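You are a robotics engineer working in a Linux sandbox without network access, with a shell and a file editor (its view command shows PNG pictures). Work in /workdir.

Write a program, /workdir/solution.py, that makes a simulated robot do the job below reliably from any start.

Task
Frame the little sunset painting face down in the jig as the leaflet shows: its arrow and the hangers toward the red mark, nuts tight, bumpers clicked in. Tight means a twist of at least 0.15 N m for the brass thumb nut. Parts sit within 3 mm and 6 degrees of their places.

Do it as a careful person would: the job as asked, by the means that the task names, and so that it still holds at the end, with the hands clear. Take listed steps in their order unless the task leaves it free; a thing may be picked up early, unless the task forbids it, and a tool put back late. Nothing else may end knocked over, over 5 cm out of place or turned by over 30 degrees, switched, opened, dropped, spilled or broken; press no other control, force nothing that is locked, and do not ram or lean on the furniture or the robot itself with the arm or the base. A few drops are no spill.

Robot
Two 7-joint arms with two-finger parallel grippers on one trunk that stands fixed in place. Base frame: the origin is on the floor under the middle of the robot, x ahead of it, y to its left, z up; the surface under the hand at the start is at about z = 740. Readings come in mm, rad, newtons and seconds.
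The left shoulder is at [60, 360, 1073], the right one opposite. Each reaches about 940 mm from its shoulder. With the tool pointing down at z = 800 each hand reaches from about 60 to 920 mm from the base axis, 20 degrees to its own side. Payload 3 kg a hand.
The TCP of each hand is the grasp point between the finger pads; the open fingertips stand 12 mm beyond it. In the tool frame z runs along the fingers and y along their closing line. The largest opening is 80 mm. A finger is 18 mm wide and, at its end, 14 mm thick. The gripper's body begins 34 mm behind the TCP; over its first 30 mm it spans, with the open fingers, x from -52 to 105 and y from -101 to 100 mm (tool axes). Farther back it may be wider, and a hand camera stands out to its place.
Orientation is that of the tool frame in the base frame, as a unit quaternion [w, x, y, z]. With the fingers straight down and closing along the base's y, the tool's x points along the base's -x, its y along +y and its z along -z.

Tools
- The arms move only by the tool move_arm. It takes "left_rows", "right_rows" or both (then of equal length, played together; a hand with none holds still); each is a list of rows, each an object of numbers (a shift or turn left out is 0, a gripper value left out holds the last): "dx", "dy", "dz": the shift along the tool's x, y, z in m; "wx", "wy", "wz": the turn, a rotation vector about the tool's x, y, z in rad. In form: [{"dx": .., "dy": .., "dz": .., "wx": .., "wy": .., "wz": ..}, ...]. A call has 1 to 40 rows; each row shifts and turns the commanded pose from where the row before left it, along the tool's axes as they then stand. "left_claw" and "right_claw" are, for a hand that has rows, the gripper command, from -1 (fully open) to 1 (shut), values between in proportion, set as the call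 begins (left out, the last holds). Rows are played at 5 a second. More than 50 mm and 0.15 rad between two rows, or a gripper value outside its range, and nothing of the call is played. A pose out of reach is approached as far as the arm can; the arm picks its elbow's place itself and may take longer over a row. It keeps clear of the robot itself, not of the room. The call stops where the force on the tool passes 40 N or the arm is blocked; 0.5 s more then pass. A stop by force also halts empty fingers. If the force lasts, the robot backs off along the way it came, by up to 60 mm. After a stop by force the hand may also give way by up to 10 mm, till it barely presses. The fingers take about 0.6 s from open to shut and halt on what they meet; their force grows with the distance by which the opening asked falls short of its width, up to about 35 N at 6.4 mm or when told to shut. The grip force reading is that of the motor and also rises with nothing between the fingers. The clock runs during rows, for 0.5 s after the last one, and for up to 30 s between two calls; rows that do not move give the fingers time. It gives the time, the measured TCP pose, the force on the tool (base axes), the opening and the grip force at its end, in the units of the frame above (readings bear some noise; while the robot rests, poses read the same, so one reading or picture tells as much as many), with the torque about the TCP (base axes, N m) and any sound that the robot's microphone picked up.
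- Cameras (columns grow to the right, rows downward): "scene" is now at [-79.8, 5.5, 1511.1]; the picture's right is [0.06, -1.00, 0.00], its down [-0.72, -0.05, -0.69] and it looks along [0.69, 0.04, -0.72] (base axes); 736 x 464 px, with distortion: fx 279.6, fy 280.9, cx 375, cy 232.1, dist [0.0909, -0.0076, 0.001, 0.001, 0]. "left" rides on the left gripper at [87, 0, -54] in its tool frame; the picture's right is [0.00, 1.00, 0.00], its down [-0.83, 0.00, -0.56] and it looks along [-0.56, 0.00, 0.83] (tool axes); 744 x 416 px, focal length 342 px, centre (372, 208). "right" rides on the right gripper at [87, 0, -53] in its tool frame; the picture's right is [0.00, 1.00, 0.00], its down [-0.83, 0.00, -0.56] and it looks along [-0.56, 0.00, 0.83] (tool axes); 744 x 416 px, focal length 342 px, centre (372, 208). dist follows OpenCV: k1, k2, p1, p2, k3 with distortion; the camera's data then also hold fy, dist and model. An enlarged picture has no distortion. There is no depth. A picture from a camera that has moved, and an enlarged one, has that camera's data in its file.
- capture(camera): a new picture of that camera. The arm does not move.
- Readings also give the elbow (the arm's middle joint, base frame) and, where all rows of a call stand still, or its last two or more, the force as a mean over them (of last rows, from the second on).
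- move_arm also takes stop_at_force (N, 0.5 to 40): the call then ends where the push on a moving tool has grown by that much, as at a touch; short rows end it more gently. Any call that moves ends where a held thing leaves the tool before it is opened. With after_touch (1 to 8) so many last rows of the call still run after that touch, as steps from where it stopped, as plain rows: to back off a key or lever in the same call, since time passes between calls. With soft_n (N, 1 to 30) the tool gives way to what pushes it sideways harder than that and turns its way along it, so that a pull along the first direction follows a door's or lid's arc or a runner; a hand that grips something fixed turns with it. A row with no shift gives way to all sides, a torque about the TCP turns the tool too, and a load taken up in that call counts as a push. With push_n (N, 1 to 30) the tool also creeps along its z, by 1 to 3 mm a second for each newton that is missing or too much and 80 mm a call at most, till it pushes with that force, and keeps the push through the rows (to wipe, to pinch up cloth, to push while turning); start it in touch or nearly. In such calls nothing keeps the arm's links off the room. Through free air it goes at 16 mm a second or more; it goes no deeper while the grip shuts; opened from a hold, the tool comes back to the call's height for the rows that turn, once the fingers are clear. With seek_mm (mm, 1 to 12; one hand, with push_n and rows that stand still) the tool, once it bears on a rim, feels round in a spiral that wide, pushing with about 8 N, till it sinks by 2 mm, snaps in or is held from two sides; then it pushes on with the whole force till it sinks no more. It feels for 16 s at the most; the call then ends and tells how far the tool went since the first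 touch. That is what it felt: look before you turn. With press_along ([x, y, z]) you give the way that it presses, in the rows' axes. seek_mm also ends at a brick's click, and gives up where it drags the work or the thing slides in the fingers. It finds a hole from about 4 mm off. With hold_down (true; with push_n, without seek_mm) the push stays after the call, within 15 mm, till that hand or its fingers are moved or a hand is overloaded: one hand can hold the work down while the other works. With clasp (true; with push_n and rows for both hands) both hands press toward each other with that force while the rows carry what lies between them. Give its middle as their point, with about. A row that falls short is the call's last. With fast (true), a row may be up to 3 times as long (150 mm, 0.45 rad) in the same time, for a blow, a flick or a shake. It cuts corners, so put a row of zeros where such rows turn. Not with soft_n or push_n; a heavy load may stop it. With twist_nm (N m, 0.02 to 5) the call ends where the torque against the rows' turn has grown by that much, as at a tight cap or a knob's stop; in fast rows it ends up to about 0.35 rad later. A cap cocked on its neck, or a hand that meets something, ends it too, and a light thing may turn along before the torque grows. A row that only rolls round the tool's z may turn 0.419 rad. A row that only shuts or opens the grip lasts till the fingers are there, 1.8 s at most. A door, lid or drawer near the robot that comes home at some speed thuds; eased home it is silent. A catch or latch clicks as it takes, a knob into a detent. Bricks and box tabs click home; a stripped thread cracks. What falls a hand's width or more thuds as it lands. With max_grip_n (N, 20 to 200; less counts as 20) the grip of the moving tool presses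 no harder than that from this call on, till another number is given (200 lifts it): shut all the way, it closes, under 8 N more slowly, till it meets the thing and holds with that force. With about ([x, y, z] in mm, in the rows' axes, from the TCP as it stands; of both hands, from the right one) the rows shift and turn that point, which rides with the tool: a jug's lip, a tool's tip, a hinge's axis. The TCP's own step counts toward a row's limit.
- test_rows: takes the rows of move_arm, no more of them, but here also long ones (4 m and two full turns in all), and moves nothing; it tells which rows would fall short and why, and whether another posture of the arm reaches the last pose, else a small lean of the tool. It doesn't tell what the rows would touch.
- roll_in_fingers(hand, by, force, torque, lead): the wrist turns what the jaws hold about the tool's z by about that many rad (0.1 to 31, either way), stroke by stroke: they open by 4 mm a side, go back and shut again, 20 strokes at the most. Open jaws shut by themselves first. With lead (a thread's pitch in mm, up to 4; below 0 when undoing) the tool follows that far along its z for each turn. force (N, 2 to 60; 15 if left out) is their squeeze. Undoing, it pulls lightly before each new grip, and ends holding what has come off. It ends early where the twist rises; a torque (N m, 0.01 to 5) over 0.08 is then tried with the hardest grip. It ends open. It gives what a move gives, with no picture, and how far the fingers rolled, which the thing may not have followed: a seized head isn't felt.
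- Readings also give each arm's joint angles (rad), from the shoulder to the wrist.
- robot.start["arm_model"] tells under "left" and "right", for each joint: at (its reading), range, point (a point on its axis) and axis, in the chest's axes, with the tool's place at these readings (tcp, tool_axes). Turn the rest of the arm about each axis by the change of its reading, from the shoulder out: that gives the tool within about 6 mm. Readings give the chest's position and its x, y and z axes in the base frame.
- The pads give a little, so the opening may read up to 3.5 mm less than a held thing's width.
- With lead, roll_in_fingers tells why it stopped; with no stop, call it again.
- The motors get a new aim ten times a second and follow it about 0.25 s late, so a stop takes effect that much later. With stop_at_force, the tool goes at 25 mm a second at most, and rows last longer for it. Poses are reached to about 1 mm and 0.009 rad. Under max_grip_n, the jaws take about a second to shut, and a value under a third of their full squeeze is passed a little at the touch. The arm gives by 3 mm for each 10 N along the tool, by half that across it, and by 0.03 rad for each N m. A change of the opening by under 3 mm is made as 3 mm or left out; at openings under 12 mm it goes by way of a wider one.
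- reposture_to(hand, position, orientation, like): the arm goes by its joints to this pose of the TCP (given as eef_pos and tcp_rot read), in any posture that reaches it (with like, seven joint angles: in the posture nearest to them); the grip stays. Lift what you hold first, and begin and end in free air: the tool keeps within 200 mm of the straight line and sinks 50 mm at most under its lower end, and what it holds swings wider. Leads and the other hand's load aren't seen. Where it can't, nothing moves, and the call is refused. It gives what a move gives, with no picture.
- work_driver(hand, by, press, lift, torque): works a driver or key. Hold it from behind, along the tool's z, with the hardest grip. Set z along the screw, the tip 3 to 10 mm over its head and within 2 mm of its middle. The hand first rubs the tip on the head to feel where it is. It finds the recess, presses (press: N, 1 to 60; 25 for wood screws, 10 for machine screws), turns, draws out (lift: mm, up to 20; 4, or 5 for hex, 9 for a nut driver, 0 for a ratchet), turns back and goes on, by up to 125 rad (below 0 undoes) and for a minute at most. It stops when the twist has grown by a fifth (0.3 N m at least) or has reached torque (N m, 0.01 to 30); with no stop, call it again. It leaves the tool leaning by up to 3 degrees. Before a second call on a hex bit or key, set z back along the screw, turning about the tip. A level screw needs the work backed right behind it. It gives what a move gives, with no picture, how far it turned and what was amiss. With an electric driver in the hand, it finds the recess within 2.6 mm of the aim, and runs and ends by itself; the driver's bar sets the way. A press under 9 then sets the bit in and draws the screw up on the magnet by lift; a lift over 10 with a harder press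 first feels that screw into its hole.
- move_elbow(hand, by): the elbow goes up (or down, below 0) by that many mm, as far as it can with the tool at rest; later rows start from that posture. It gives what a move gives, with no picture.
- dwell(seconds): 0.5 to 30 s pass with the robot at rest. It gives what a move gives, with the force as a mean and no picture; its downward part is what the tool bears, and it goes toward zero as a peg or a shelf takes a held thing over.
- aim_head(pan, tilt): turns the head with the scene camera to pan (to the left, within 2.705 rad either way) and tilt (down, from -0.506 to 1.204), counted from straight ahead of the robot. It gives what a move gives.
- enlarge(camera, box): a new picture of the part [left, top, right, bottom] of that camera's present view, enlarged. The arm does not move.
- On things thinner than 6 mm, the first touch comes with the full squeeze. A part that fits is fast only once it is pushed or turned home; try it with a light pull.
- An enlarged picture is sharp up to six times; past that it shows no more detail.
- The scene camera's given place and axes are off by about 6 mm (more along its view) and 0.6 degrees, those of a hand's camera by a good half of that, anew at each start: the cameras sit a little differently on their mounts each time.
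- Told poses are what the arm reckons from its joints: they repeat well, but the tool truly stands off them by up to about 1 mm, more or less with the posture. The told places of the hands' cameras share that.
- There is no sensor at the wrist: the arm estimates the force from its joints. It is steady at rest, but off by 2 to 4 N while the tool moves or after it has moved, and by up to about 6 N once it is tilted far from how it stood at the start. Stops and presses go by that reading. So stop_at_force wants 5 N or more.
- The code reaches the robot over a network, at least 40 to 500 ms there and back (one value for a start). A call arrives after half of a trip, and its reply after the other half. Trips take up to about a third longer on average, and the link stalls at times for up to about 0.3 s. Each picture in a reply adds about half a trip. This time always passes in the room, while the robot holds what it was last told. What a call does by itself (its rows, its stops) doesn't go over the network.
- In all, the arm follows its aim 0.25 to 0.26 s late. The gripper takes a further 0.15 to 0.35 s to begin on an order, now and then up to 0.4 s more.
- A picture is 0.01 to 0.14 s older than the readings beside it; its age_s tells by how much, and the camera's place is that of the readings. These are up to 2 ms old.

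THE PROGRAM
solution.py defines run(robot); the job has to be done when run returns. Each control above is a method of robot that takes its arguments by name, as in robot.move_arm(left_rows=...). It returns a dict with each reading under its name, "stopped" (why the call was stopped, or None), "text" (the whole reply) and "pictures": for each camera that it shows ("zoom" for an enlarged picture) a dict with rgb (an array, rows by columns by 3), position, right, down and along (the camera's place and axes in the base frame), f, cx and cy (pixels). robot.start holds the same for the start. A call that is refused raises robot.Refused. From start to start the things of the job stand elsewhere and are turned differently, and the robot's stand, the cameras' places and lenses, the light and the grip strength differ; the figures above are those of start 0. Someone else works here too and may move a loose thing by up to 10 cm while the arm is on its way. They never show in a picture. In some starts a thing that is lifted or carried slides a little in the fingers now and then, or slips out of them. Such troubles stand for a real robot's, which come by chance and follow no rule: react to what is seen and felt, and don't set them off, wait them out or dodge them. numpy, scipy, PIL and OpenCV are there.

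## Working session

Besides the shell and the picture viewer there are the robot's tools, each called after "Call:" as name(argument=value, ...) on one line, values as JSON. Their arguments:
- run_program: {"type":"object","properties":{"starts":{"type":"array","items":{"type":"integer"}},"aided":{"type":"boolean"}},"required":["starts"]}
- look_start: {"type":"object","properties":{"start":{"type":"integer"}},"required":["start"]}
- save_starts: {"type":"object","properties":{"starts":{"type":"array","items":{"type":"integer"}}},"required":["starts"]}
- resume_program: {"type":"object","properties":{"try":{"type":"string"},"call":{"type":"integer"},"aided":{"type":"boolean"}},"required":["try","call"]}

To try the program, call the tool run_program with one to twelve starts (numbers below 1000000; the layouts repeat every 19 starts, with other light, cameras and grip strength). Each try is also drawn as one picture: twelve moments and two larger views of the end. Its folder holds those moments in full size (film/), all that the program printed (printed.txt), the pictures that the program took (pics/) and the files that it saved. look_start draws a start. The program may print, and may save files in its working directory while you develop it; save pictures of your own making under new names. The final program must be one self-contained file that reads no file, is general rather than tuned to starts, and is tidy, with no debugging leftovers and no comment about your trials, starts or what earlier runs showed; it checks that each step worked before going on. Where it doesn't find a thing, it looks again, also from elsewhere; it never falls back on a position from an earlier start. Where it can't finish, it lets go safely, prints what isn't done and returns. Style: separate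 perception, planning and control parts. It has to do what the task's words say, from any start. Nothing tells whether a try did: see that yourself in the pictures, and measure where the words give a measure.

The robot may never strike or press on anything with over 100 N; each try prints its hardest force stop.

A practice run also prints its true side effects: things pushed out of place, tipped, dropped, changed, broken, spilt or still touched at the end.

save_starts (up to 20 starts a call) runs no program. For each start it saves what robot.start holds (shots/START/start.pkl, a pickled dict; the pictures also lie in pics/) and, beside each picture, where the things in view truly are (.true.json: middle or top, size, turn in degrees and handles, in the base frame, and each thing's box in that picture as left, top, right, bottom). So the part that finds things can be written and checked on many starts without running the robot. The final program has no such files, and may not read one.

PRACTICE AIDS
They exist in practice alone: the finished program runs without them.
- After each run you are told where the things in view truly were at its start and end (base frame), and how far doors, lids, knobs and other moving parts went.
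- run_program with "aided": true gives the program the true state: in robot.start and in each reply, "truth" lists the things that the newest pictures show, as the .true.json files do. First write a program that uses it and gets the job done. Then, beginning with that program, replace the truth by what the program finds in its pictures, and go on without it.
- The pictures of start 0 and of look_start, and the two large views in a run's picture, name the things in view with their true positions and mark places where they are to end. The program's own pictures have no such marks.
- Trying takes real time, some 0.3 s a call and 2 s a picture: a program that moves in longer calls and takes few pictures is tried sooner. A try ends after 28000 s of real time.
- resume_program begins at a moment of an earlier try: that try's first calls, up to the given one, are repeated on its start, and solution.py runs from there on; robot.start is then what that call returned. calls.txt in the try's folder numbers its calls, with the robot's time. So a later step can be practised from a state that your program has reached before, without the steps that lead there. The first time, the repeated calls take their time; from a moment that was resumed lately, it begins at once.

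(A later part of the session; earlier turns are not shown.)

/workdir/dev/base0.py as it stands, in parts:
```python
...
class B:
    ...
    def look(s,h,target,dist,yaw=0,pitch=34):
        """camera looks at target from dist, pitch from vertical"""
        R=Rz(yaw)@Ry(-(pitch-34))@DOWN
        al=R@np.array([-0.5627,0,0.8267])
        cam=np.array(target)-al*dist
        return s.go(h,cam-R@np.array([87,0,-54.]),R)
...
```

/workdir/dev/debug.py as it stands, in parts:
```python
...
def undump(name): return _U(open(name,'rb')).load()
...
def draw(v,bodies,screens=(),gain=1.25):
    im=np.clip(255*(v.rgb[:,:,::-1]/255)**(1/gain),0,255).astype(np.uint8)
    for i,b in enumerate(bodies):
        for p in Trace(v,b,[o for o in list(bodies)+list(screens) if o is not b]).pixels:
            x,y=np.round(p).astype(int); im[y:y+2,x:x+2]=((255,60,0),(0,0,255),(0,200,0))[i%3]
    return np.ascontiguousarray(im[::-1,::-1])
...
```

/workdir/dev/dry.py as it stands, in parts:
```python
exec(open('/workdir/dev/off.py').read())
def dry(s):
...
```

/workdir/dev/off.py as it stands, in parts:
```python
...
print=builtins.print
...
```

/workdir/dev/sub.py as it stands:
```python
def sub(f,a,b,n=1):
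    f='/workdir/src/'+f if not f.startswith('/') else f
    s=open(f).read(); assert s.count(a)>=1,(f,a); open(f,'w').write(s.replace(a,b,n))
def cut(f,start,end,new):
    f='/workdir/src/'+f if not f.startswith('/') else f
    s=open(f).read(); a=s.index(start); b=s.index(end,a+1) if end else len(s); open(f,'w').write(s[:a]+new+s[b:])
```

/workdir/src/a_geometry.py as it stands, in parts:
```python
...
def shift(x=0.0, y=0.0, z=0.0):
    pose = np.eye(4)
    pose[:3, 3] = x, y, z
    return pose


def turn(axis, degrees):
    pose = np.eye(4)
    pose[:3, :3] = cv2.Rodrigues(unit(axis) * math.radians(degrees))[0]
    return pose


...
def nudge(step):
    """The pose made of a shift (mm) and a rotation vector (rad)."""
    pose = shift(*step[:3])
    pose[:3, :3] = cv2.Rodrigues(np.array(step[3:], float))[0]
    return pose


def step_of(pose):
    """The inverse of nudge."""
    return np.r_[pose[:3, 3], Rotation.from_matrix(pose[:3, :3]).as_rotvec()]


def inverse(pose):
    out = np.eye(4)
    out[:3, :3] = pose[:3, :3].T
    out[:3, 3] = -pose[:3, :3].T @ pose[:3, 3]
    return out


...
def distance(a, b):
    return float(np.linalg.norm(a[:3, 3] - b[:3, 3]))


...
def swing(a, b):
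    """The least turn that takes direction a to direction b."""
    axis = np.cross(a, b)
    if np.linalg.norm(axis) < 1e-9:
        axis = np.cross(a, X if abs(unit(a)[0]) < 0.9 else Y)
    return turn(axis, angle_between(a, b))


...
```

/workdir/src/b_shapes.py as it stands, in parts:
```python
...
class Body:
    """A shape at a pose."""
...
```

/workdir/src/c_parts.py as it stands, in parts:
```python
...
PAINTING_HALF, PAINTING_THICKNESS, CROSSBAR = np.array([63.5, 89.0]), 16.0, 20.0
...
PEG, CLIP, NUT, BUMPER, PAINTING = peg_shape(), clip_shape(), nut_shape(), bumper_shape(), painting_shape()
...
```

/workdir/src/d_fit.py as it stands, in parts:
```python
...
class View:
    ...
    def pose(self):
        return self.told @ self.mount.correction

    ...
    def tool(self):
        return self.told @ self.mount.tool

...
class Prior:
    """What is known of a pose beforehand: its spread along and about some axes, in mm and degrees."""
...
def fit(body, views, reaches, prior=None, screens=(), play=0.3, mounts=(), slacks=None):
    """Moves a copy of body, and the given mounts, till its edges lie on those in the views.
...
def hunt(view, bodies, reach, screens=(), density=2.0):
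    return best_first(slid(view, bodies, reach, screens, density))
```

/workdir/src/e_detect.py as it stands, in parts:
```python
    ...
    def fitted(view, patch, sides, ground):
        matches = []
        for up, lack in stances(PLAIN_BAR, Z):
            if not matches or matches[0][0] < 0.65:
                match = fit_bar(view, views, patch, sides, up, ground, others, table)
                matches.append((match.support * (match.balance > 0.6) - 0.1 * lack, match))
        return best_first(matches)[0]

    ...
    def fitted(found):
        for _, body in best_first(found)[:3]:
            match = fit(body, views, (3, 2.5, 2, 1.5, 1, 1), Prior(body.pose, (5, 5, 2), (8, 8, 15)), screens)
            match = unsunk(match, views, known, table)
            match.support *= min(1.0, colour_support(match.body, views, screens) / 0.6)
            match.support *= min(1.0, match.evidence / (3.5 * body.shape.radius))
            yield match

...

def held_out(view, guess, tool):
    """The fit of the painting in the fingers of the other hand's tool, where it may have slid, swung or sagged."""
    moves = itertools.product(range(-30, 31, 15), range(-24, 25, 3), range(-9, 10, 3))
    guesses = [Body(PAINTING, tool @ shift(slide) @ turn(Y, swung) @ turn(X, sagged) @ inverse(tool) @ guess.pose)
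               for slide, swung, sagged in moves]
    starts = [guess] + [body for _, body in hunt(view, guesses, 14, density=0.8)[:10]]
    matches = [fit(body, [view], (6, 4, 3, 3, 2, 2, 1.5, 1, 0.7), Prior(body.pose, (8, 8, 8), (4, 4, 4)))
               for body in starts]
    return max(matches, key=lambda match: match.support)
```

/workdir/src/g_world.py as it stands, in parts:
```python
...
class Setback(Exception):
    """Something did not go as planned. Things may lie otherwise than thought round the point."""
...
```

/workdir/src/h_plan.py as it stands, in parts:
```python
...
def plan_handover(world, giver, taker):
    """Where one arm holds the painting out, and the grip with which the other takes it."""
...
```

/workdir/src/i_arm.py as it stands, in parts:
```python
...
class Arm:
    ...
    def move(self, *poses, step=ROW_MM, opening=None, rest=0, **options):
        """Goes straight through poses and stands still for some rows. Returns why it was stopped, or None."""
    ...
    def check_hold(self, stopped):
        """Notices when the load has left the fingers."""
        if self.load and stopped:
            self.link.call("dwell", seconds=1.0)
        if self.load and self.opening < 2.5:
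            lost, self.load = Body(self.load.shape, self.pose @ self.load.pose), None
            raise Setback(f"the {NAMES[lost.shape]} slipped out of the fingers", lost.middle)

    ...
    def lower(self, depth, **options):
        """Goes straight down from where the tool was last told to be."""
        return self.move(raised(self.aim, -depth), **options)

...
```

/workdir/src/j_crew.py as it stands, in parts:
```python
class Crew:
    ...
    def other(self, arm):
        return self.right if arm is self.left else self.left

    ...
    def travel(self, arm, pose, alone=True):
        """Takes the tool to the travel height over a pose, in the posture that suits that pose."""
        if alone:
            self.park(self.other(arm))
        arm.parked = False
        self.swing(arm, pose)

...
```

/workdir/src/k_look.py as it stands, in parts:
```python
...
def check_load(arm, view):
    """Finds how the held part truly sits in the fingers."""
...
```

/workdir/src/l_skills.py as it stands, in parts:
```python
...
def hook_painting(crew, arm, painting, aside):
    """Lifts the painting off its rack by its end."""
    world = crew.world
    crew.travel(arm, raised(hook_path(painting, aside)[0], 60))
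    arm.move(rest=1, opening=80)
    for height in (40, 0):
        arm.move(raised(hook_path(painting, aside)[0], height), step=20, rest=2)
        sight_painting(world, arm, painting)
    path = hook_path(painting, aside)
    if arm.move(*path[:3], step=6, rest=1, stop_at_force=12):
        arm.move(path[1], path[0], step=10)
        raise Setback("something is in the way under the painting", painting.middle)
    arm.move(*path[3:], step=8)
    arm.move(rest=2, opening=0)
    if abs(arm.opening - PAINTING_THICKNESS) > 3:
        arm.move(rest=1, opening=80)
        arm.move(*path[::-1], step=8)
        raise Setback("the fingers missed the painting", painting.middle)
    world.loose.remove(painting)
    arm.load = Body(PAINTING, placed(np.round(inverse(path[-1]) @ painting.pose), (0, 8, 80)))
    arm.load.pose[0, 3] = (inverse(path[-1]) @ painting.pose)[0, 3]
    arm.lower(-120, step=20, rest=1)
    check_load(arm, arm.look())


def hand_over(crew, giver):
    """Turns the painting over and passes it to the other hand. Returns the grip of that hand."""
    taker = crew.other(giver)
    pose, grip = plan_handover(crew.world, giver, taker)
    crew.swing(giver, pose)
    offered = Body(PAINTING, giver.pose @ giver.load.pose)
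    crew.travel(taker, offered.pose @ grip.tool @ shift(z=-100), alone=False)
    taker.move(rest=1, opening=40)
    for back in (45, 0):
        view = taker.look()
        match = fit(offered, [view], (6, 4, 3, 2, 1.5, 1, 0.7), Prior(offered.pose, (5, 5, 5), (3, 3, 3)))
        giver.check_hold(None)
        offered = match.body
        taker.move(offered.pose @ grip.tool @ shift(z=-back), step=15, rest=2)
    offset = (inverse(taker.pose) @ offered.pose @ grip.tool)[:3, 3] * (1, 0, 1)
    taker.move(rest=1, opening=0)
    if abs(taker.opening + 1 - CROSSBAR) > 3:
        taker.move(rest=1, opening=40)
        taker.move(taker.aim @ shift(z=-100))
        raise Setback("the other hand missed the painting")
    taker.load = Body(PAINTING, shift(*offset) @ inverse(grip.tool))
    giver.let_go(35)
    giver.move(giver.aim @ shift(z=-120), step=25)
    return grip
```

View /tmp/a.png

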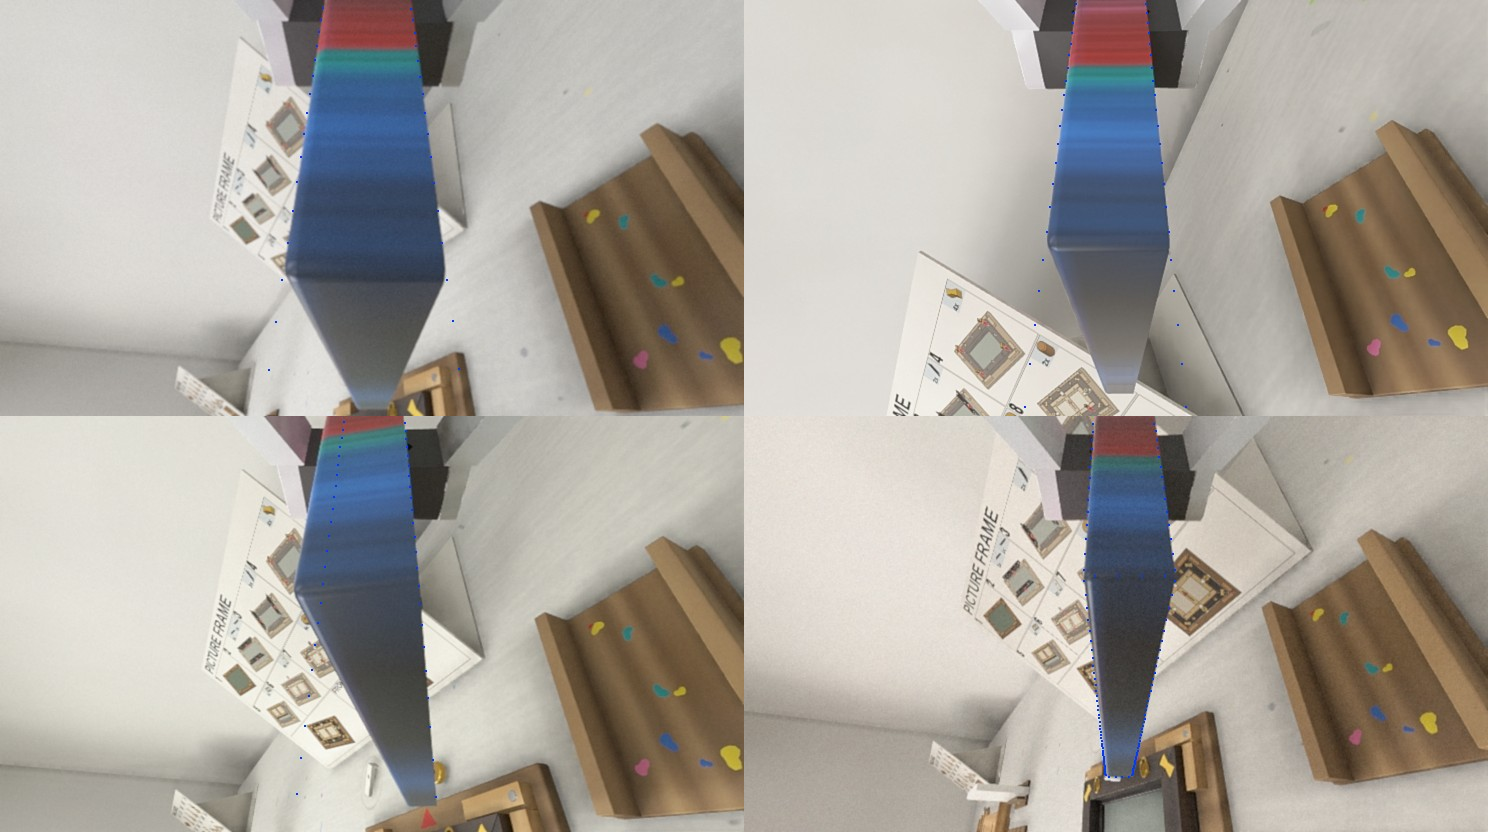

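```bash
cd /workdir && cat > /tmp/p1.py <<'EOF'
s=open('/workdir/src/e_detect.py').read()
i=s.index('def held_out(')
new='''def held_out(view, guess, tool):
    """The fit of the painting in the fingers of the other hand's tool, where it may have swung, sagged or twisted."""
    turns = itertools.product(range(-24, 25, 3), range(-9, 10, 3), range(-12, 13, 4))
    guesses = [Body(PAINTING, tool @ turn(Y, swung) @ turn(X, sagged) @ turn(Z, twisted) @ inverse(tool) @ guess.pose)
               for swung, sagged, twisted in turns]
    starts = [guess] + [body for _, body in hunt(view, guesses, 20, density=0.8)[:10]]
    matches = [fit(body, [view], (6, 4, 3, 3, 2, 2, 1.5, 1, 0.7), Prior(body.pose, (8, 8, 8), (4, 4, 4)))
               for body in starts]
    return max(matches, key=lambda match: match.support)

'''
open('/workdir/src/e_detect.py','w').write(s[:i]+new)
EOF
python3 /tmp/p1.py
cat > /tmp/t3.py <<'EOF'
exec(open('/workdir/dev/off.py').read())
ims=[]
def err(d,f):
    n=os.path.basename(f)[:-4]
    l=[l for l in open(d+'/log.txt') if n in l][0]
    return nudge(np.array(l[l.index('[')+1:l.index(']')].split(),float)/K)
for d in sorted(glob.glob('/workdir/runs/04[45]_*')+glob.glob('/workdir/runs/05[13]_*')):
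    fs=sorted(glob.glob(d+'/d*hand_over_painting.pkl'))
    if not fs: continue
    n=int(os.path.basename(fs[0])[1:4]); g=glob.glob(d+f'/d{n-1:03d}_load_painting.pkl')
    if not g: continue
    v0,(b0,)=undump(g[0]); fitted=inverse(v0.tool)@b0.pose; nominal=fitted@inverse(err(d,g[0]))
    load=nominal if 'start157' in d else fitted
    v,(b,)=undump(fs[0]); tool=b.pose@inverse(err(d,fs[0]))@inverse(load)
    out=[]; guess=Body(PAINTING,tool@nominal); weak=False
    for f in fs[:2]:
        v,(b,)=undump(f); t=time.time()
        m0=fit(b,[v],(0.7,),Prior(b.pose,(.01,.01,.01),(.01,.01,.01)))
        m=held_out(v,guess,tool)
        e=step_of(inverse(guess.pose)@m.body.pose)*K; guess=m.body
        out.append(f"{m0.support:.2f}->{m.support:.2f} {e.round(1)} {time.time()-t:.1f}s")
        if m0.support<0.6: ims.append(cv2.resize(draw(v,[m.body]),(496,277)))
    print(d[-12:],' | '.join(out))
while len(ims)%3: ims.append(ims[0]*0)
cv2.imwrite('/tmp/a.png',np.vstack([np.hstack(ims[i:i+3]) for i in range(0,len(ims),3)]))
EOF
time python3 /tmp/t3.py
```

```text
044_start120 0.43->0.82 [-3.3  2.2  2.3  0.5 -0.2 -0.1] 2.0s | 0.41->0.81 [ 0.7 -0.4  0.1 -0.6 -0.3  0.2] 2.2s
044_start121 0.73->0.78 [-1.8  3.2 -1.2  0.3 -0.3  0.3] 2.1s | 0.73->0.76 [-0.1  0.   0.7 -0.1  1.1  0.1] 2.4s
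044_start122 0.70->0.79 [-0.9 -4.2 -1.7  0.9 -0.3  1.1] 2.4s | 0.79->0.79 [-0.1  0.   0.1 -0.   0.1  0. ] 2.6s
044_start123 0.78->0.80 [-1.4  3.5 -0.6  0.1  0.   0.6] 2.2s | 0.79->0.79 [-0.1 -0.   0.1  0.1  0.1  0. ] 2.7s
044_start124 0.79->0.79 [-2.9  2.4  1.6  0.1 -0.1  0.1] 2.4s | 0.80->0.80 [-0.2 -0.2 -0.  -0.1  0.2  0. ] 2.6s
044_start125 0.77->0.77 [-1.3  2.6  1.4 -0.  -0.2  0. ] 2.3s | 0.78->0.78 [-0.3  0.2 -0.1 -0.   0.3 -0. ] 2.4s
044_start126 0.80->0.80 [-1.3 -1.1 -1.2  0.4 -0.3 -0.6] 2.5s | 0.79->0.79 [ 0.  -0.2 -0.1 -0.1  0.2  0. ] 2.5s
044_start127 0.77->0.79 [-2.6  1.2 -0.1  0.1 -0.3 -0.8] 2.4s | 0.79->0.79 [ 0.1  0.2  0.1 -0.1  0.2  0.1] 2.6s
044_start128 0.74->0.77 [-0.5  1.7 -0.1  0.4  0.2 -0.2] 2.3s | 0.79->0.79 [-0.4 -0.4 -0.2 -0.1  0.2  0. ] 2.6s
044_start129 0.80->0.80 [-2.9  6.5 -0.4  0.2 -0.3 -0.7] 2.2s | 0.74->0.74 [-0.2 -0.5  0.6 -0.2  1.   0.1] 2.4s
044_start131 0.79->0.80 [-2.2  2.7 -0.6  0.2 -0.4 -0.5] 2.4s | 0.79->0.79 [-0.2  0.3  0.2 -0.1  0.2  0. ] 2.7s
045_start132 0.46->0.78 [-1.5  0.5 -0.2 -0.2 -0.5  0.2] 2.4s | 0.43->0.80 [-0.2 -0.2 -0.1 -0.   0.2  0.1] 2.5s
045_start133 0.74->0.80 [-1.8  3.2 -0.3  0.  -0.2 -0.2] 2.3s | 0.79->0.79 [-0.4 -0.  -0.2  0.   0.1  0. ] 2.3s
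045_start134 0.76->0.80 [-2.   3.4 -1.2  0.1 -0.4  0.2] 1.9s | 0.80->0.77 [ 0.  -0.1  0.3 -0.1  0.4  0. ] 2.2s
045_start136 0.81->0.81 [-3.1 -0.9 -1.1  0.2 -0.5 -0.9] 2.4s | 0.77->0.80 [-0.2 -0.1  0.4 -0.1  0.3 -0. ] 2.5s
045_start137 0.36->0.79 [-5.5  2.8 -0.7  0.1 -0.3 -4. ] 2.2s | 0.75->0.80 [-0.2  0.1 -0.1 -0.1  0.2  0. ] 2.6s
045_start138 0.70->0.77 [-1.9 10.6 -1.3 -0.2 -0.  -3.4] 2.2s | 0.77->0.80 [ 0.   0.  -0.2  0.2 -0.1  0. ] 2.7s
045_start139 0.79->0.79 [-2.3  3.4 -0.5 -0.  -0.2 -0.1] 2.3s | 0.75->0.79 [-0.4 -0.1  0.2 -0.   0.2 -0. ] 2.5s
045_start140 0.79->0.79 [-2.9  2.9 -1.   0.2 -0.2 -0.5] 2.3s | 0.71->0.78 [-0.3  0.1 -0.2 -0.1  0.2  0.1] 2.1s
045_start141 0.67->0.76 [-3.7  2.1 -0.8  0.1 -0.2 -0.4] 1.9s | 0.77->0.77 [-0.2 -0.   0.2 -0.1  0.1  0. ] 2.1s
045_start142 0.78->0.78 [-0.7  5.1 -0.8  0.3 -0.3 -0.4] 2.0s | 0.78->0.78 [-0.2 -0.1  0.1 -0.1  0.4  0. ] 2.3s
045_start143 0.78->0.78 [-0.1  1.   0.   0.2 -0.3  0.4] 2.0s | 0.78->0.78 [-0.2 -0.2  0.2 -0.1  0.2  0. ] 2.1s
051_start144 0.79->0.79 [-0.4  2.2 -0.5  0.4 -0.3 -0. ] 1.9s | 0.73->0.79 [-0.3 -0.1  0.1 -0.1  0.2  0. ] 2.4s
051_start145 0.78->0.79 [-1.   3.4 -0.3  0.2 -0.4 -0.2] 2.3s | 0.74->0.78 [-0.5 -0.   0.4  0.   0.3  0. ] 2.3s
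051_start147 0.78->0.79 [ 0.1  3.9 -0.6  0.2 -0.4 -0.3] 2.2s | 0.79->0.79 [-0.6 -0.2  0.5  0.   0.3 -0. ] 2.2s
051_start148 0.79->0.79 [-3.2  2.5 -0.2 -0.1 -0.3  0. ] 1.8s | 0.74->0.80 [-0.1  0.2 -0.1  0.   0.4  0. ] 1.9s
051_start149 0.72->0.78 [ 0.7  2.3 -0.5 -0.3 -0.2  0.6] 1.7s | 0.77->0.73 [-0.4  0.2  0.4 -0.1  1.   0. ] 1.8s
051_start150 0.79->0.79 [-1.9  4.   0.5  0.   0.1  0.1] 1.7s | 0.75->0.79 [-0.  -0.4  0.   0.   0.2  0. ] 1.9s
051_start151 0.79->0.79 [-1.3  3.4 -1.3  0.2 -0.4  1. ] 1.8s | 0.80->0.79 [-0.2 -0.1  0.4 -0.1  0.2  0. ] 2.0s
051_start152 0.75->0.79 [-1.2  1.2 -1.1  0.1 -0.4  0.4] 2.0s | 0.80->0.80 [-0.2  0.   0.4 -0.3  0.4 -0.2] 2.0s
051_start153 0.79->0.79 [-1.9  4.5 -0.9  0.  -0.1  0.3] 1.7s | 0.74->0.77 [ 0.   0.1  0.   0.   0.1 -0. ] 2.0s
051_start154 0.74->0.79 [-0.5  3.1 -0.8  0.1  0.1 -0. ] 1.8s | 0.76->0.79 [-0.2 -0.1  0.3 -0.   0.2  0. ] 1.9s
051_start155 0.78->0.78 [-1.8  3.8 -0.5 -0.1  0.1 -0.5] 1.8s | 0.78->0.78 [-0.   0.   0.1  0.   0.1 -0. ] 1.9s
053_start146 0.78->0.78 [-0.8  0.5 -0.6  0.1 -0.  -0.4] 1.7s | 0.77->0.77 [-0.2 -0.2 -0.  -0.1  0.2  0. ] 1.9s
053_start156 0.22->0.79 [-11.7   0.6   0.6  -0.4  -0.2  -8. ] 1.8s | 0.22->0.75 [-0.6  0.1  0.4  0.   0.9 -0. ] 2.0s
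053_start157 0.29->0.65 [-1.5 11.3  2.8 -7.2  6.2 -1.5] 1.8s | 0.42->0.65 [ 2.5 -1.4  6.  -1.3 -5.3  0.2] 2.0s
053_start158 0.79->0.80 [-1.6  2.9 -0.6  0.2 -0.2 -1. ] 1.8s | 0.76->0.80 [-0.2 -0.   0.3 -0.1  0.2  0. ] 2.0s
053_start159 0.77->0.78 [-1.4  3.8 -0.6  0.  -0.1  0. ] 1.8s | 0.71->0.78 [-0.3  0.1  0.1  0.   0.1 -0. ] 1.9s
053_start160 0.70->0.79 [ 0.7  4.2 -1.9  0.4 -0.1  0.6] 1.7s | 0.74->0.78 [-0.5 -0.1  0.3 -0.1  0.2 -0. ] 2.0s
053_start161 0.76->0.79 [-0.7  4.5 -0.4 -0.  -0.1 -0. ] 1.8s | 0.73->0.79 [-0.2  0.1  0.4  0.   0.1 -0. ] 2.0s
053_start162 0.78->0.78 [-0.1  1.  -0.   0.2 -0.3  0.1] 1.8s | 0.79->0.79 [-0.4  0.  -0.2 -0.1  0.3  0.1] 2.1s
053_start163 0.78->0.79 [-0.4  0.4 -1.7 -0.  -0.3  1.3] 1.8s | 0.79->0.79 [-0.2  0.3 -0.  -0.1  0.3  0. ] 2.0s
053_start164 0.77->0.78 [-1.   3.2 -0.2  0.  -0.3 -0.2] 1.9s | 0.78->0.78 [-0.2  0.1  0.1 -0.   0.2 -0. ] 2.2s
053_start165 0.75->0.78 [-1.   0.1 -0.5  0.1 -0.1 -0.6] 1.8s | 0.79->0.79 [-0.2  0.1  0.2 -0.1  0.2  0. ] 1.9s
053_start166 0.74->0.77 [-1.7  0.3 -0.5  0.1 -0.4 -0.2] 1.8s | 0.80->0.80 [-0.4 -0.1 -0.1 -0.1  0.3  0. ] 2.0s
real	3m13.284s
user	3m12.122s
sys	0m0.366s
```

View /tmp/a.png

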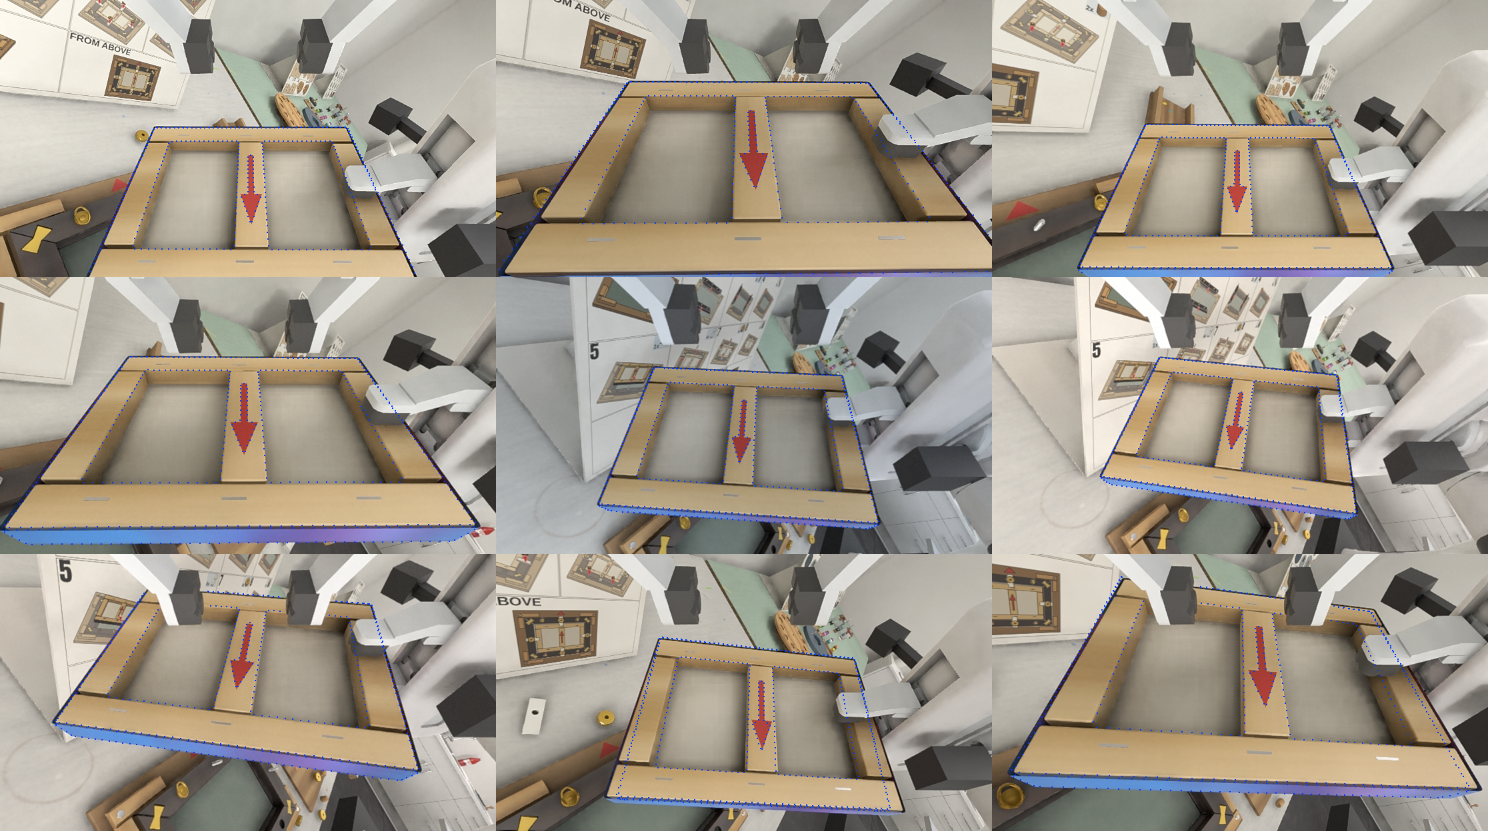

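```bash
cd /workdir && cat > /tmp/p1.py <<'EOF'
s=open('/workdir/src/e_detect.py').read()
i=s.index('def held_out(')
new='''def held_out(view, guess, tool):
    """The fit of the painting in the fingers of the other hand's tool, where it may have swung, sagged or twisted."""
    def fitted(poses):
        found = hunt(view, [Body(PAINTING, pose) for pose in poses], 20, density=0.8)[:8]
        return [fit(body, [view], (6, 4, 3, 3, 2, 2, 1.5, 1, 0.7), Prior(body.pose, (8, 8, 8), (4, 4, 4)))
                for _, body in found]

    turns = itertools.product(range(-24, 25, 3), range(-9, 10, 3), range(-12, 13, 4))
    matches = fitted(tool @ turn(Y, swung) @ turn(X, sagged) @ turn(Z, twisted) @ inverse(tool) @ guess.pose
                     for swung, sagged, twisted in turns)
    rough = max(matches, key=lambda match: match.support).body.pose
    matches += fitted(rough @ shift(z=z) @ turn(X, x) @ turn(Y, y) @ turn(Z, yaw)
                      for z, x, y, yaw in itertools.product(range(-12, 13, 4), (-3, 0, 3), (-5, 0, 5), (-1.5, 0, 1.5)))
    return max(matches, key=lambda match: match.support)

'''
open('/workdir/src/e_detect.py','w').write(s[:i]+new)
EOF
python3 /tmp/p1.py
sed -i "s|glob.glob('/workdir/runs/04\[45\]_\*')+glob.glob('/workdir/runs/05\[13\]_\*')|glob.glob('/workdir/runs/045_start13[278]')+glob.glob('/workdir/runs/044_start12[019]')+glob.glob('/workdir/runs/053_start15[67]')|" /tmp/t3.py; time python3 /tmp/t3.py
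```

```text
044_start120 0.43->0.82 [-3.3  2.2  2.3  0.5 -0.1 -0.1] 2.3s | 0.41->0.81 [ 0.7 -0.4  0.2 -0.5 -0.3  0.2] 2.4s
044_start121 0.73->0.78 [-1.8  3.2 -1.2  0.4 -0.4  0.3] 2.3s | 0.73->0.76 [-0.2 -0.   0.6 -0.2  1.1  0.1] 2.6s
044_start129 0.80->0.80 [-2.9  6.5 -0.4  0.2 -0.3 -0.7] 2.3s | 0.74->0.78 [-0.1 -0.5  0.1 -0.1  0.2  0.1] 2.5s
045_start132 0.46->0.78 [-1.4  0.5 -0.2 -0.2 -0.5  0.2] 2.3s | 0.43->0.80 [-0.2 -0.2 -0.1 -0.   0.2  0.1] 2.7s
045_start137 0.36->0.79 [-5.5  2.8 -0.7  0.1 -0.3 -4. ] 2.5s | 0.75->0.80 [-0.2  0.1 -0.1 -0.1  0.2  0. ] 2.5s
045_start138 0.70->0.79 [-1.8 10.7 -1.4  0.  -0.3 -3.4] 2.3s | 0.77->0.80 [-0.1 -0.  -0.2 -0.1  0.2  0.1] 2.7s
053_start156 0.22->0.79 [-11.8   0.7   0.5  -0.4  -0.2  -8. ] 2.4s | 0.22->0.75 [-0.6  0.1  0.5 -0.   0.8 -0. ] 2.6s
053_start157 0.29->0.76 [ 2.1 10.8  9.2 -7.3  0.  -1.3] 2.4s | 0.42->0.77 [-0.1  0.1 -0.   0.2  0.1  0. ] 2.7s
real	0m40.399s
user	0m40.452s
sys	0m0.136s
```

```bash
cd /workdir && cat dev/sub.py && cat > /tmp/p2.py <<'EOF'
import sys; sys.path.insert(0,'/workdir/dev')
from sub import *
sub('l_skills','''    arm.lower(-120, step=20, rest=1)
    check_load(arm, arm.look())
''','''    arm.lower(-120, step=20, rest=1)
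''')
cut('l_skills','def hand_over(','    taker.load = Body(PAINTING','''def hand_over(crew, giver):
    """Turns the painting over and passes it to the other hand. Returns the grip of that hand."""
    taker = crew.other(giver)
    pose, grip = plan_handover(crew.world, giver, taker)
    crew.swing(giver, pose)
    tool = giver.pose @ giver.load.pose @ grip.tool
    crew.travel(taker, tool @ shift(z=-100), alone=False)
    taker.move(rest=1, opening=40)
    for back in (45, 0):
        match = held_out(taker.look(), Body(PAINTING, giver.pose @ giver.load.pose), giver.pose)
        giver.check_hold(None)
        if match.support > 0.5:
            giver.load.pose, tool = inverse(giver.pose) @ match.body.pose, match.body.pose @ grip.tool
        blocked = taker.move(tool @ shift(z=-back), step=15, rest=2, stop_at_force=12)
    offset = (inverse(taker.pose) @ tool)[:3, 3] * (1, 0, 1)
    if not blocked or distance(taker.pose, tool) < 2.5:
        taker.move(rest=1, opening=0)
    if abs(taker.opening + 1 - CROSSBAR) > 3:
        taker.move(rest=1, opening=40)
        taker.move(taker.aim @ shift(z=-100))
        raise Setback("the other hand missed the painting")
''')
EOF
python3 /tmp/p2.py; tail -32 src/l_skills.py; grep -n "HANGERS" src/*.py; cat runs/053_start159/log.txt | sed -n '/CHECKPOINT clips/,$p' | cut -c1-170 | head -120
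```

```text
def sub(f,a,b,n=1):
    f='/workdir/src/'+f if not f.startswith('/') else f
    s=open(f).read(); assert s.count(a)>=1,(f,a); open(f,'w').write(s.replace(a,b,n))
def cut(f,start,end,new):
    f='/workdir/src/'+f if not f.startswith('/') else f
    s=open(f).read(); a=s.index(start); b=s.index(end,a+1) if end else len(s); open(f,'w').write(s[:a]+new+s[b:])
    arm.load = Body(PAINTING, placed(np.round(inverse(path[-1]) @ painting.pose), (0, 8, 80)))
    arm.load.pose[0, 3] = (inverse(path[-1]) @ painting.pose)[0, 3]
    arm.lower(-120, step=20, rest=1)
    check_load(arm, arm.look())


def hand_over(crew, giver):
    """Turns the painting over and passes it to the other hand. Returns the grip of that hand."""
    taker = crew.other(giver)
    pose, grip = plan_handover(crew.world, giver, taker)
    crew.swing(giver, pose)
    offered = Body(PAINTING, giver.pose @ giver.load.pose)
    crew.travel(taker, offered.pose @ grip.tool @ shift(z=-100), alone=False)
    taker.move(rest=1, opening=40)
    for back in (45, 0):
        view = taker.look()
        match = fit(offered, [view], (6, 4, 3, 2, 1.5, 1, 0.7), Prior(offered.pose, (5, 5, 5), (3, 3, 3)))
        giver.check_hold(None)
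        offered = match.body
        taker.move(offered.pose @ grip.tool @ shift(z=-back), step=15, rest=2)
    offset = (inverse(taker.pose) @ offered.pose @ grip.tool)[:3, 3] * (1, 0, 1)
    taker.move(rest=1, opening=0)
    if abs(taker.opening + 1 - CROSSBAR) > 3:
        taker.move(rest=1, opening=40)
        taker.move(taker.aim @ shift(z=-100))
        raise Setback("the other hand missed the painting")
    taker.load = Body(PAINTING, shift(*offset) @ inverse(grip.tool))
    giver.let_go(35)
    giver.move(giver.aim @ shift(z=-120), step=25)
    return grip


src/c_parts.py:12:HANGERS = [(x, STUD_INSET, BAR_HEIGHT + 2) for x in (-HOLE_OFFSET, HOLE_OFFSET)]
src/e_detect.py:162:        points = carry(match.body.pose, np.vstack([ring(circle(5, x, y, 8), z) for x, y, z in HANGERS]))
src/e_detect.py:425:    rings = [centre for body in known if body.shape is HANGER_BAR for centre in carry(body.pose, HANGERS)]
CHECKPOINT clips call 525 t=825.1 real=2118
[525 d114] nut [ 508. -321.  745.] right lean 0 w22 -> ('nut', 3)
  d115_examine_nut s=0.83/0.92 [ 0.1  0.5 -0.  -0.  -0.  -0. ]
  d116_examine_nut s=0.93/0.97 [ 0.2 -0.2 -0.  -0.   0.   0. ]
  closed take 20.3
  d117_load_nut s=0.97/0.99 [ 0.4  0.   0.  -0.  -0.1  0. ]
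  d118_load_nut s=0.96/1.00 [-0.  0.  0.  0. -0.  0.]
  d119_sighted_short_bar s=0.93/0.86 [-0.3 -0.1 -0.  -0.  -0.   0. ]
  feel enter True -0.53 0.7
  feel enter True 0.47 0.4
  d120_sighted_short_bar s=0.83/0.37 [ 0.2 -0.1 -0.   0.  -0.  -0. ]
  d121_seated_nut s=0.64/0.95 [-0.2 -0.   3.4 -0.2 -1.7 -0. ]
  d122_seated_nut s=0.87/0.93 [ 0.3 -0.  -0.2 -0.  -0.1 -0. ]
  d123_seated_nut s=0.87/0.93 [ 0.3 -0.  -3.2 -0.  -0.  -0. ]
  height ('nut', 3) 4.85
  d124_sighted_short_bar s=0.82/0.85 [-0.1  0.  -0.   0.  -0.   0. ]
  d125_seated_nut s=0.83/0.95 [ 0.1 -0.   2.2  0.1 -0.5 -0. ]
  d126_seated_nut s=0.87/0.94 [ 0.3 -0.  -1.   0.   0.   0. ]
  d127_seated_nut s=0.87/0.94 [ 0.3 -0.  -4.  -0.   0.   0. ]
  height ('nut', 3) 4.82
  skew 3 -0.29
STOP[601] roll_in_fingers the twist at the wrist rose to the torque asked for
  screw 0.3 True
  d128_sighted_short_bar s=0.85/0.93 [-0.2  1.5 -0.   0.   0.  -0.7]
  d129_seated_nut s=0.83/0.87 [ 0.2  0.1  1.1  0.  -0.  -0. ]
  d130_seated_nut s=0.83/0.84 [ 0.3  0.1 -2.  -0.   0.   0. ]
  d131_seated_nut s=0.32/0.87 [-0.1  0.  -0.5 -0.1 -0.8 -0. ]
  height ('nut', 3) 0.01
  skew 3 0.11
[607 d131] nut [ 357. -247.  745.] right lean 12 w22 -> ('nut', 2)
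  d132_examine_nut s=0.90/0.94 [-0.5  0.3 -0.   0.  -0.   0. ]
  d133_examine_nut s=0.95/0.96 [-0.4 -0.3  0.  -0.  -0.  -0. ]
  closed take 19.9
  d134_load_nut s=0.87/0.91 [ 0.   2.5  1.2  0.5 -0.   0. ]
  d135_load_nut s=0.76/0.81 [-0.   0.5 -0.1  0.1  0.   0. ]
  d136_sighted_drilled_bar s=0.90/0.97 [-0.6 -0.6 -0.   0.  -0.  -0.2]
  feel enter False 4.08 6.5
STOP[627] move_arm stopped in row 3 (right hand): it sank and bears again, or is held from two sides; the commanded pose is now t
  press enter 6 0.7 798.74 3
  feel enter True -0.82 0.7
  d137_sighted_drilled_bar s=0.82/0.94 [ 0.1 -0.4 -0.   0.  -0.   0.1]
  d138_seated_nut s=0.30/0.64 [-0.  -0.2  0.8  0.6  0.1 -0. ]
  d139_seated_nut s=0.92/0.97 [-0.  -0.3 -0.2 -0.2 -0.   0. ]
  d140_seated_nut s=0.92/0.97 [-0.  -0.3 -3.2 -0.2  0.  -0. ]
  height ('nut', 2) 4.8
  d141_sighted_drilled_bar s=0.97/0.97 [-0.4  0.  -0.   0.  -0.   0. ]
  d142_seated_nut s=0.95/0.97 [-0.  -0.2  2.1 -0.4 -0.1  0. ]
  d143_seated_nut s=0.95/0.97 [-0.  -0.2 -0.8 -0.4 -0.1 -0. ]
  d144_seated_nut s=0.21/0.25 [ 0.3 -0.2 -2.3 -0.1  0.2  0. ]
  height ('nut', 2) 4.93
  skew 2 0.63
STOP[679] roll_in_fingers the twist at the wrist rose to the torque asked for
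  screw 0.3 True
  d145_sighted_drilled_bar s=0.97/0.98 [ 0.1  0.4 -0.   0.  -0.  -0.2]
  d146_seated_nut s=0.94/0.97 [ 0.  -0.2  1.  -0.4 -0.  -0. ]
  d147_seated_nut s=0.94/0.97 [ 0.  -0.2 -1.9 -0.4 -0.  -0. ]
  d148_seated_nut s=0.22/0.72 [ 0.  -0.2  0.1  0.1  0.1 -0. ]
  height ('nut', 2) 0.06
  skew 2 1.18
[685 d148] nut [583. -25. 745.] left lean 0 w22 -> ('nut', 1)
  d149_examine_nut s=0.84/0.94 [ 0.2  0.2 -0.  -0.  -0.  -0. ]
  d150_examine_nut s=0.92/0.96 [ 0.3  0.1 -0.  -0.   0.   0. ]
  closed take 19.2
  d151_load_nut s=0.97/0.97 [ 0.6  0.  -0.  -0.   0.1  0. ]
  d152_load_nut s=0.97/0.99 [ 0. -0. -0. -0.  0. -0.]
  d153_sighted_short_bar s=0.68/0.77 [-0.8  0.1  0.   0.   0.   0.4]
  feel enter True -0.27 -0.6
  feel enter True 0.53 1.1
  d154_sighted_short_bar s=0.80/0.84 [-0.  -0.1 -0.   0.  -0.  -0.4]
  d155_seated_nut s=0.58/0.95 [-0.7 -0.3  3.8  0.3 -2.6 -0. ]
  d156_seated_nut s=0.88/0.88 [ 0.1 -0.3  0.   0.1 -0.1 -0. ]
  d157_seated_nut s=0.88/0.88 [ 0.1 -0.3 -3.   0.1 -0.1  0. ]
  height ('nut', 1) 5.01
  d158_sighted_short_bar s=0.80/0.92 [ 0.1 -0.3 -0.   0.  -0.  -0. ]
  d159_seated_nut s=0.87/0.86 [ 0.1 -0.2  2.   0.1 -0.  -0. ]
  d160_seated_nut s=0.87/0.87 [ 0.2 -0.2 -1.1  0.1 -0.1  0. ]
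  d161_seated_nut s=0.79/0.99 [-0.1 -0.3 -3.4 -0.3 -0.8 -0. ]
  height ('nut', 1) 4.95
  skew 1 0.29
STOP[761] roll_in_fingers the twist at the wrist rose to the torque asked for
  screw 0.3 True
  d162_sighted_short_bar s=0.86/0.84 [-0.7  1.1 -0.   0.  -0.  -0.6]
  d163_seated_nut s=0.77/0.75 [ 0.1 -0.4  1.3  0.1 -0.2  0. ]
  d164_seated_nut s=0.76/0.74 [ 0.1 -0.4 -1.7  0.  -0.2  0. ]
  d165_seated_nut s=0.30/0.50 [ 0.1 -0.3 -2.4 -0.   0.1 -0. ]
  height ('nut', 1) 0.3
  skew 1 -1.22
[767 d165] nut [465. -21. 751.] left lean 0 w22 -> (array([434., -94., 759.]), 0)
  d166_examine_nut s=0.88/0.89 [-0.1 -0.7  0.7 -0.3  0.   0. ]
  d167_examine_nut s=0.92/0.95 [ 0.   0.3 -0.4  0.1 -0.  -0. ]
  closed take 18.9
STOP[776] move_arm stopped in row 5 (left hand): the held thing left the tool; the commanded pose is now the measured one
[777 d167] ! [465. -20. 821.]
Setback: the nut slipped out of the fingers.
CHECKPOINT sb1 call 777 t=1270.3 real=3107
bu66/1.0 bu61/1.0 cl45/1.8 bu44/1.0 cl50/1.14 nu71 bu50/1.5 bu49/1.0 bu44/1.0 | missing {} ['ji', 'le', 'ea', 'ra', 'bo']
[788 d169] nut [446.  -7. 745.] left lean 0 w22 -> ('nut', 0)
  d170_examine_nut s=0.83/0.98 [ -0.2   0.5  11.  180.    3.5   0. ]
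[791 d170] nut [445.  -7. 745.] left lean 0 w22 -> (array([434., -89., 759.]), 0)
  d171_examine_nut s=0.85/0.98 [ 0.2 -0.1 -0.  -0.   0.   0. ]
  d172_examine_nut s=0.81/0.93 [-0.  -0.2  0.  -0.   0.  -0. ]
  closed take 19.2
  d173_load_nut s=0.81/0.95 [-0.   0.2 -0.  -0.1  0.  -0. ]
  d174_examine_nut s=0.83/0.95 [ 0.4 -0.4 -0.  -0.   0.   0. ]
[808 d174] nut [435. -89. 754.] left lean 46 w22 -> (array([440., -89., 761.]), 12)
  d175_examine_nut s=0.80/0.89 [-0.1  0.3 -0.   0.  -0.  -0. ]
  d176_examine_nut s=0.81/0.92 [-0.1 -0.1 -0.  -0.   0.  -0. ]
  closed take 19.2
  d177_load_nut s=0.80/0.88 [ 0.  -0.1 -0.1 -0.   0.   0. ]
  d178_examine_nut s=0.83/0.90 [ 0.7 -0.  -3.2  0.   0.  -0. ]
[826 d178] nut [437. -89. 759.] left lean 46 w22 -> (array([435., -89., 752.]), 12)
  d179_examine_nut s=0.65/0.95 [ 0.1 -0.3  1.2 -4.6  0.8 -0. ]
  d180_examine_nut s=0.76/0.88 [ 0.2  0.4 -0.4  4.6 -1.   0. ]
  closed take 19.2
  d181_load_nut s=0.85/0.91 [-0.   0.1 -0.1 -0.1  0.1 -0. ]
STOP[838] reposture_to stopped (left hand): the held thing left the tool; the commanded pose is now the measured one
HEARD[838] thud
HEARD[839] thud
[839 d181] ! [437. -90. 870.]
Setback: the nut slipped out of the fingers.Traceback (most recent call last):
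  File "/tmp/p2.py", line 3, in <module>
    sub('l_skills','''    arm.lower(-120, step=20, rest=1)
    ~~~^^^^^^^^^^^^^^^^^^^^^^^^^^^^^^^^^^^^^^^^^^^^^^^^^^^
        check_load(arm, arm.look())
        ^^^^^^^^^^^^^^^^^^^^^^^^^^^
    ''','''    arm.lower(-120, step=20, rest=1)
    ^^^^^^^^^^^^^^^^^^^^^^^^^^^^^^^^^^^^^^^^^^^
    ''')
    ^^^^
  File "/workdir/dev/sub.py", line 3, in sub
    s=open(f).read(); assert s.count(a)>=1,(f,a); open(f,'w').write(s.replace(a,b,n))
      ~~~~^^^
FileNotFoundError: [Errno 2] No such file or directory: '/workdir/src/l_skills'
```

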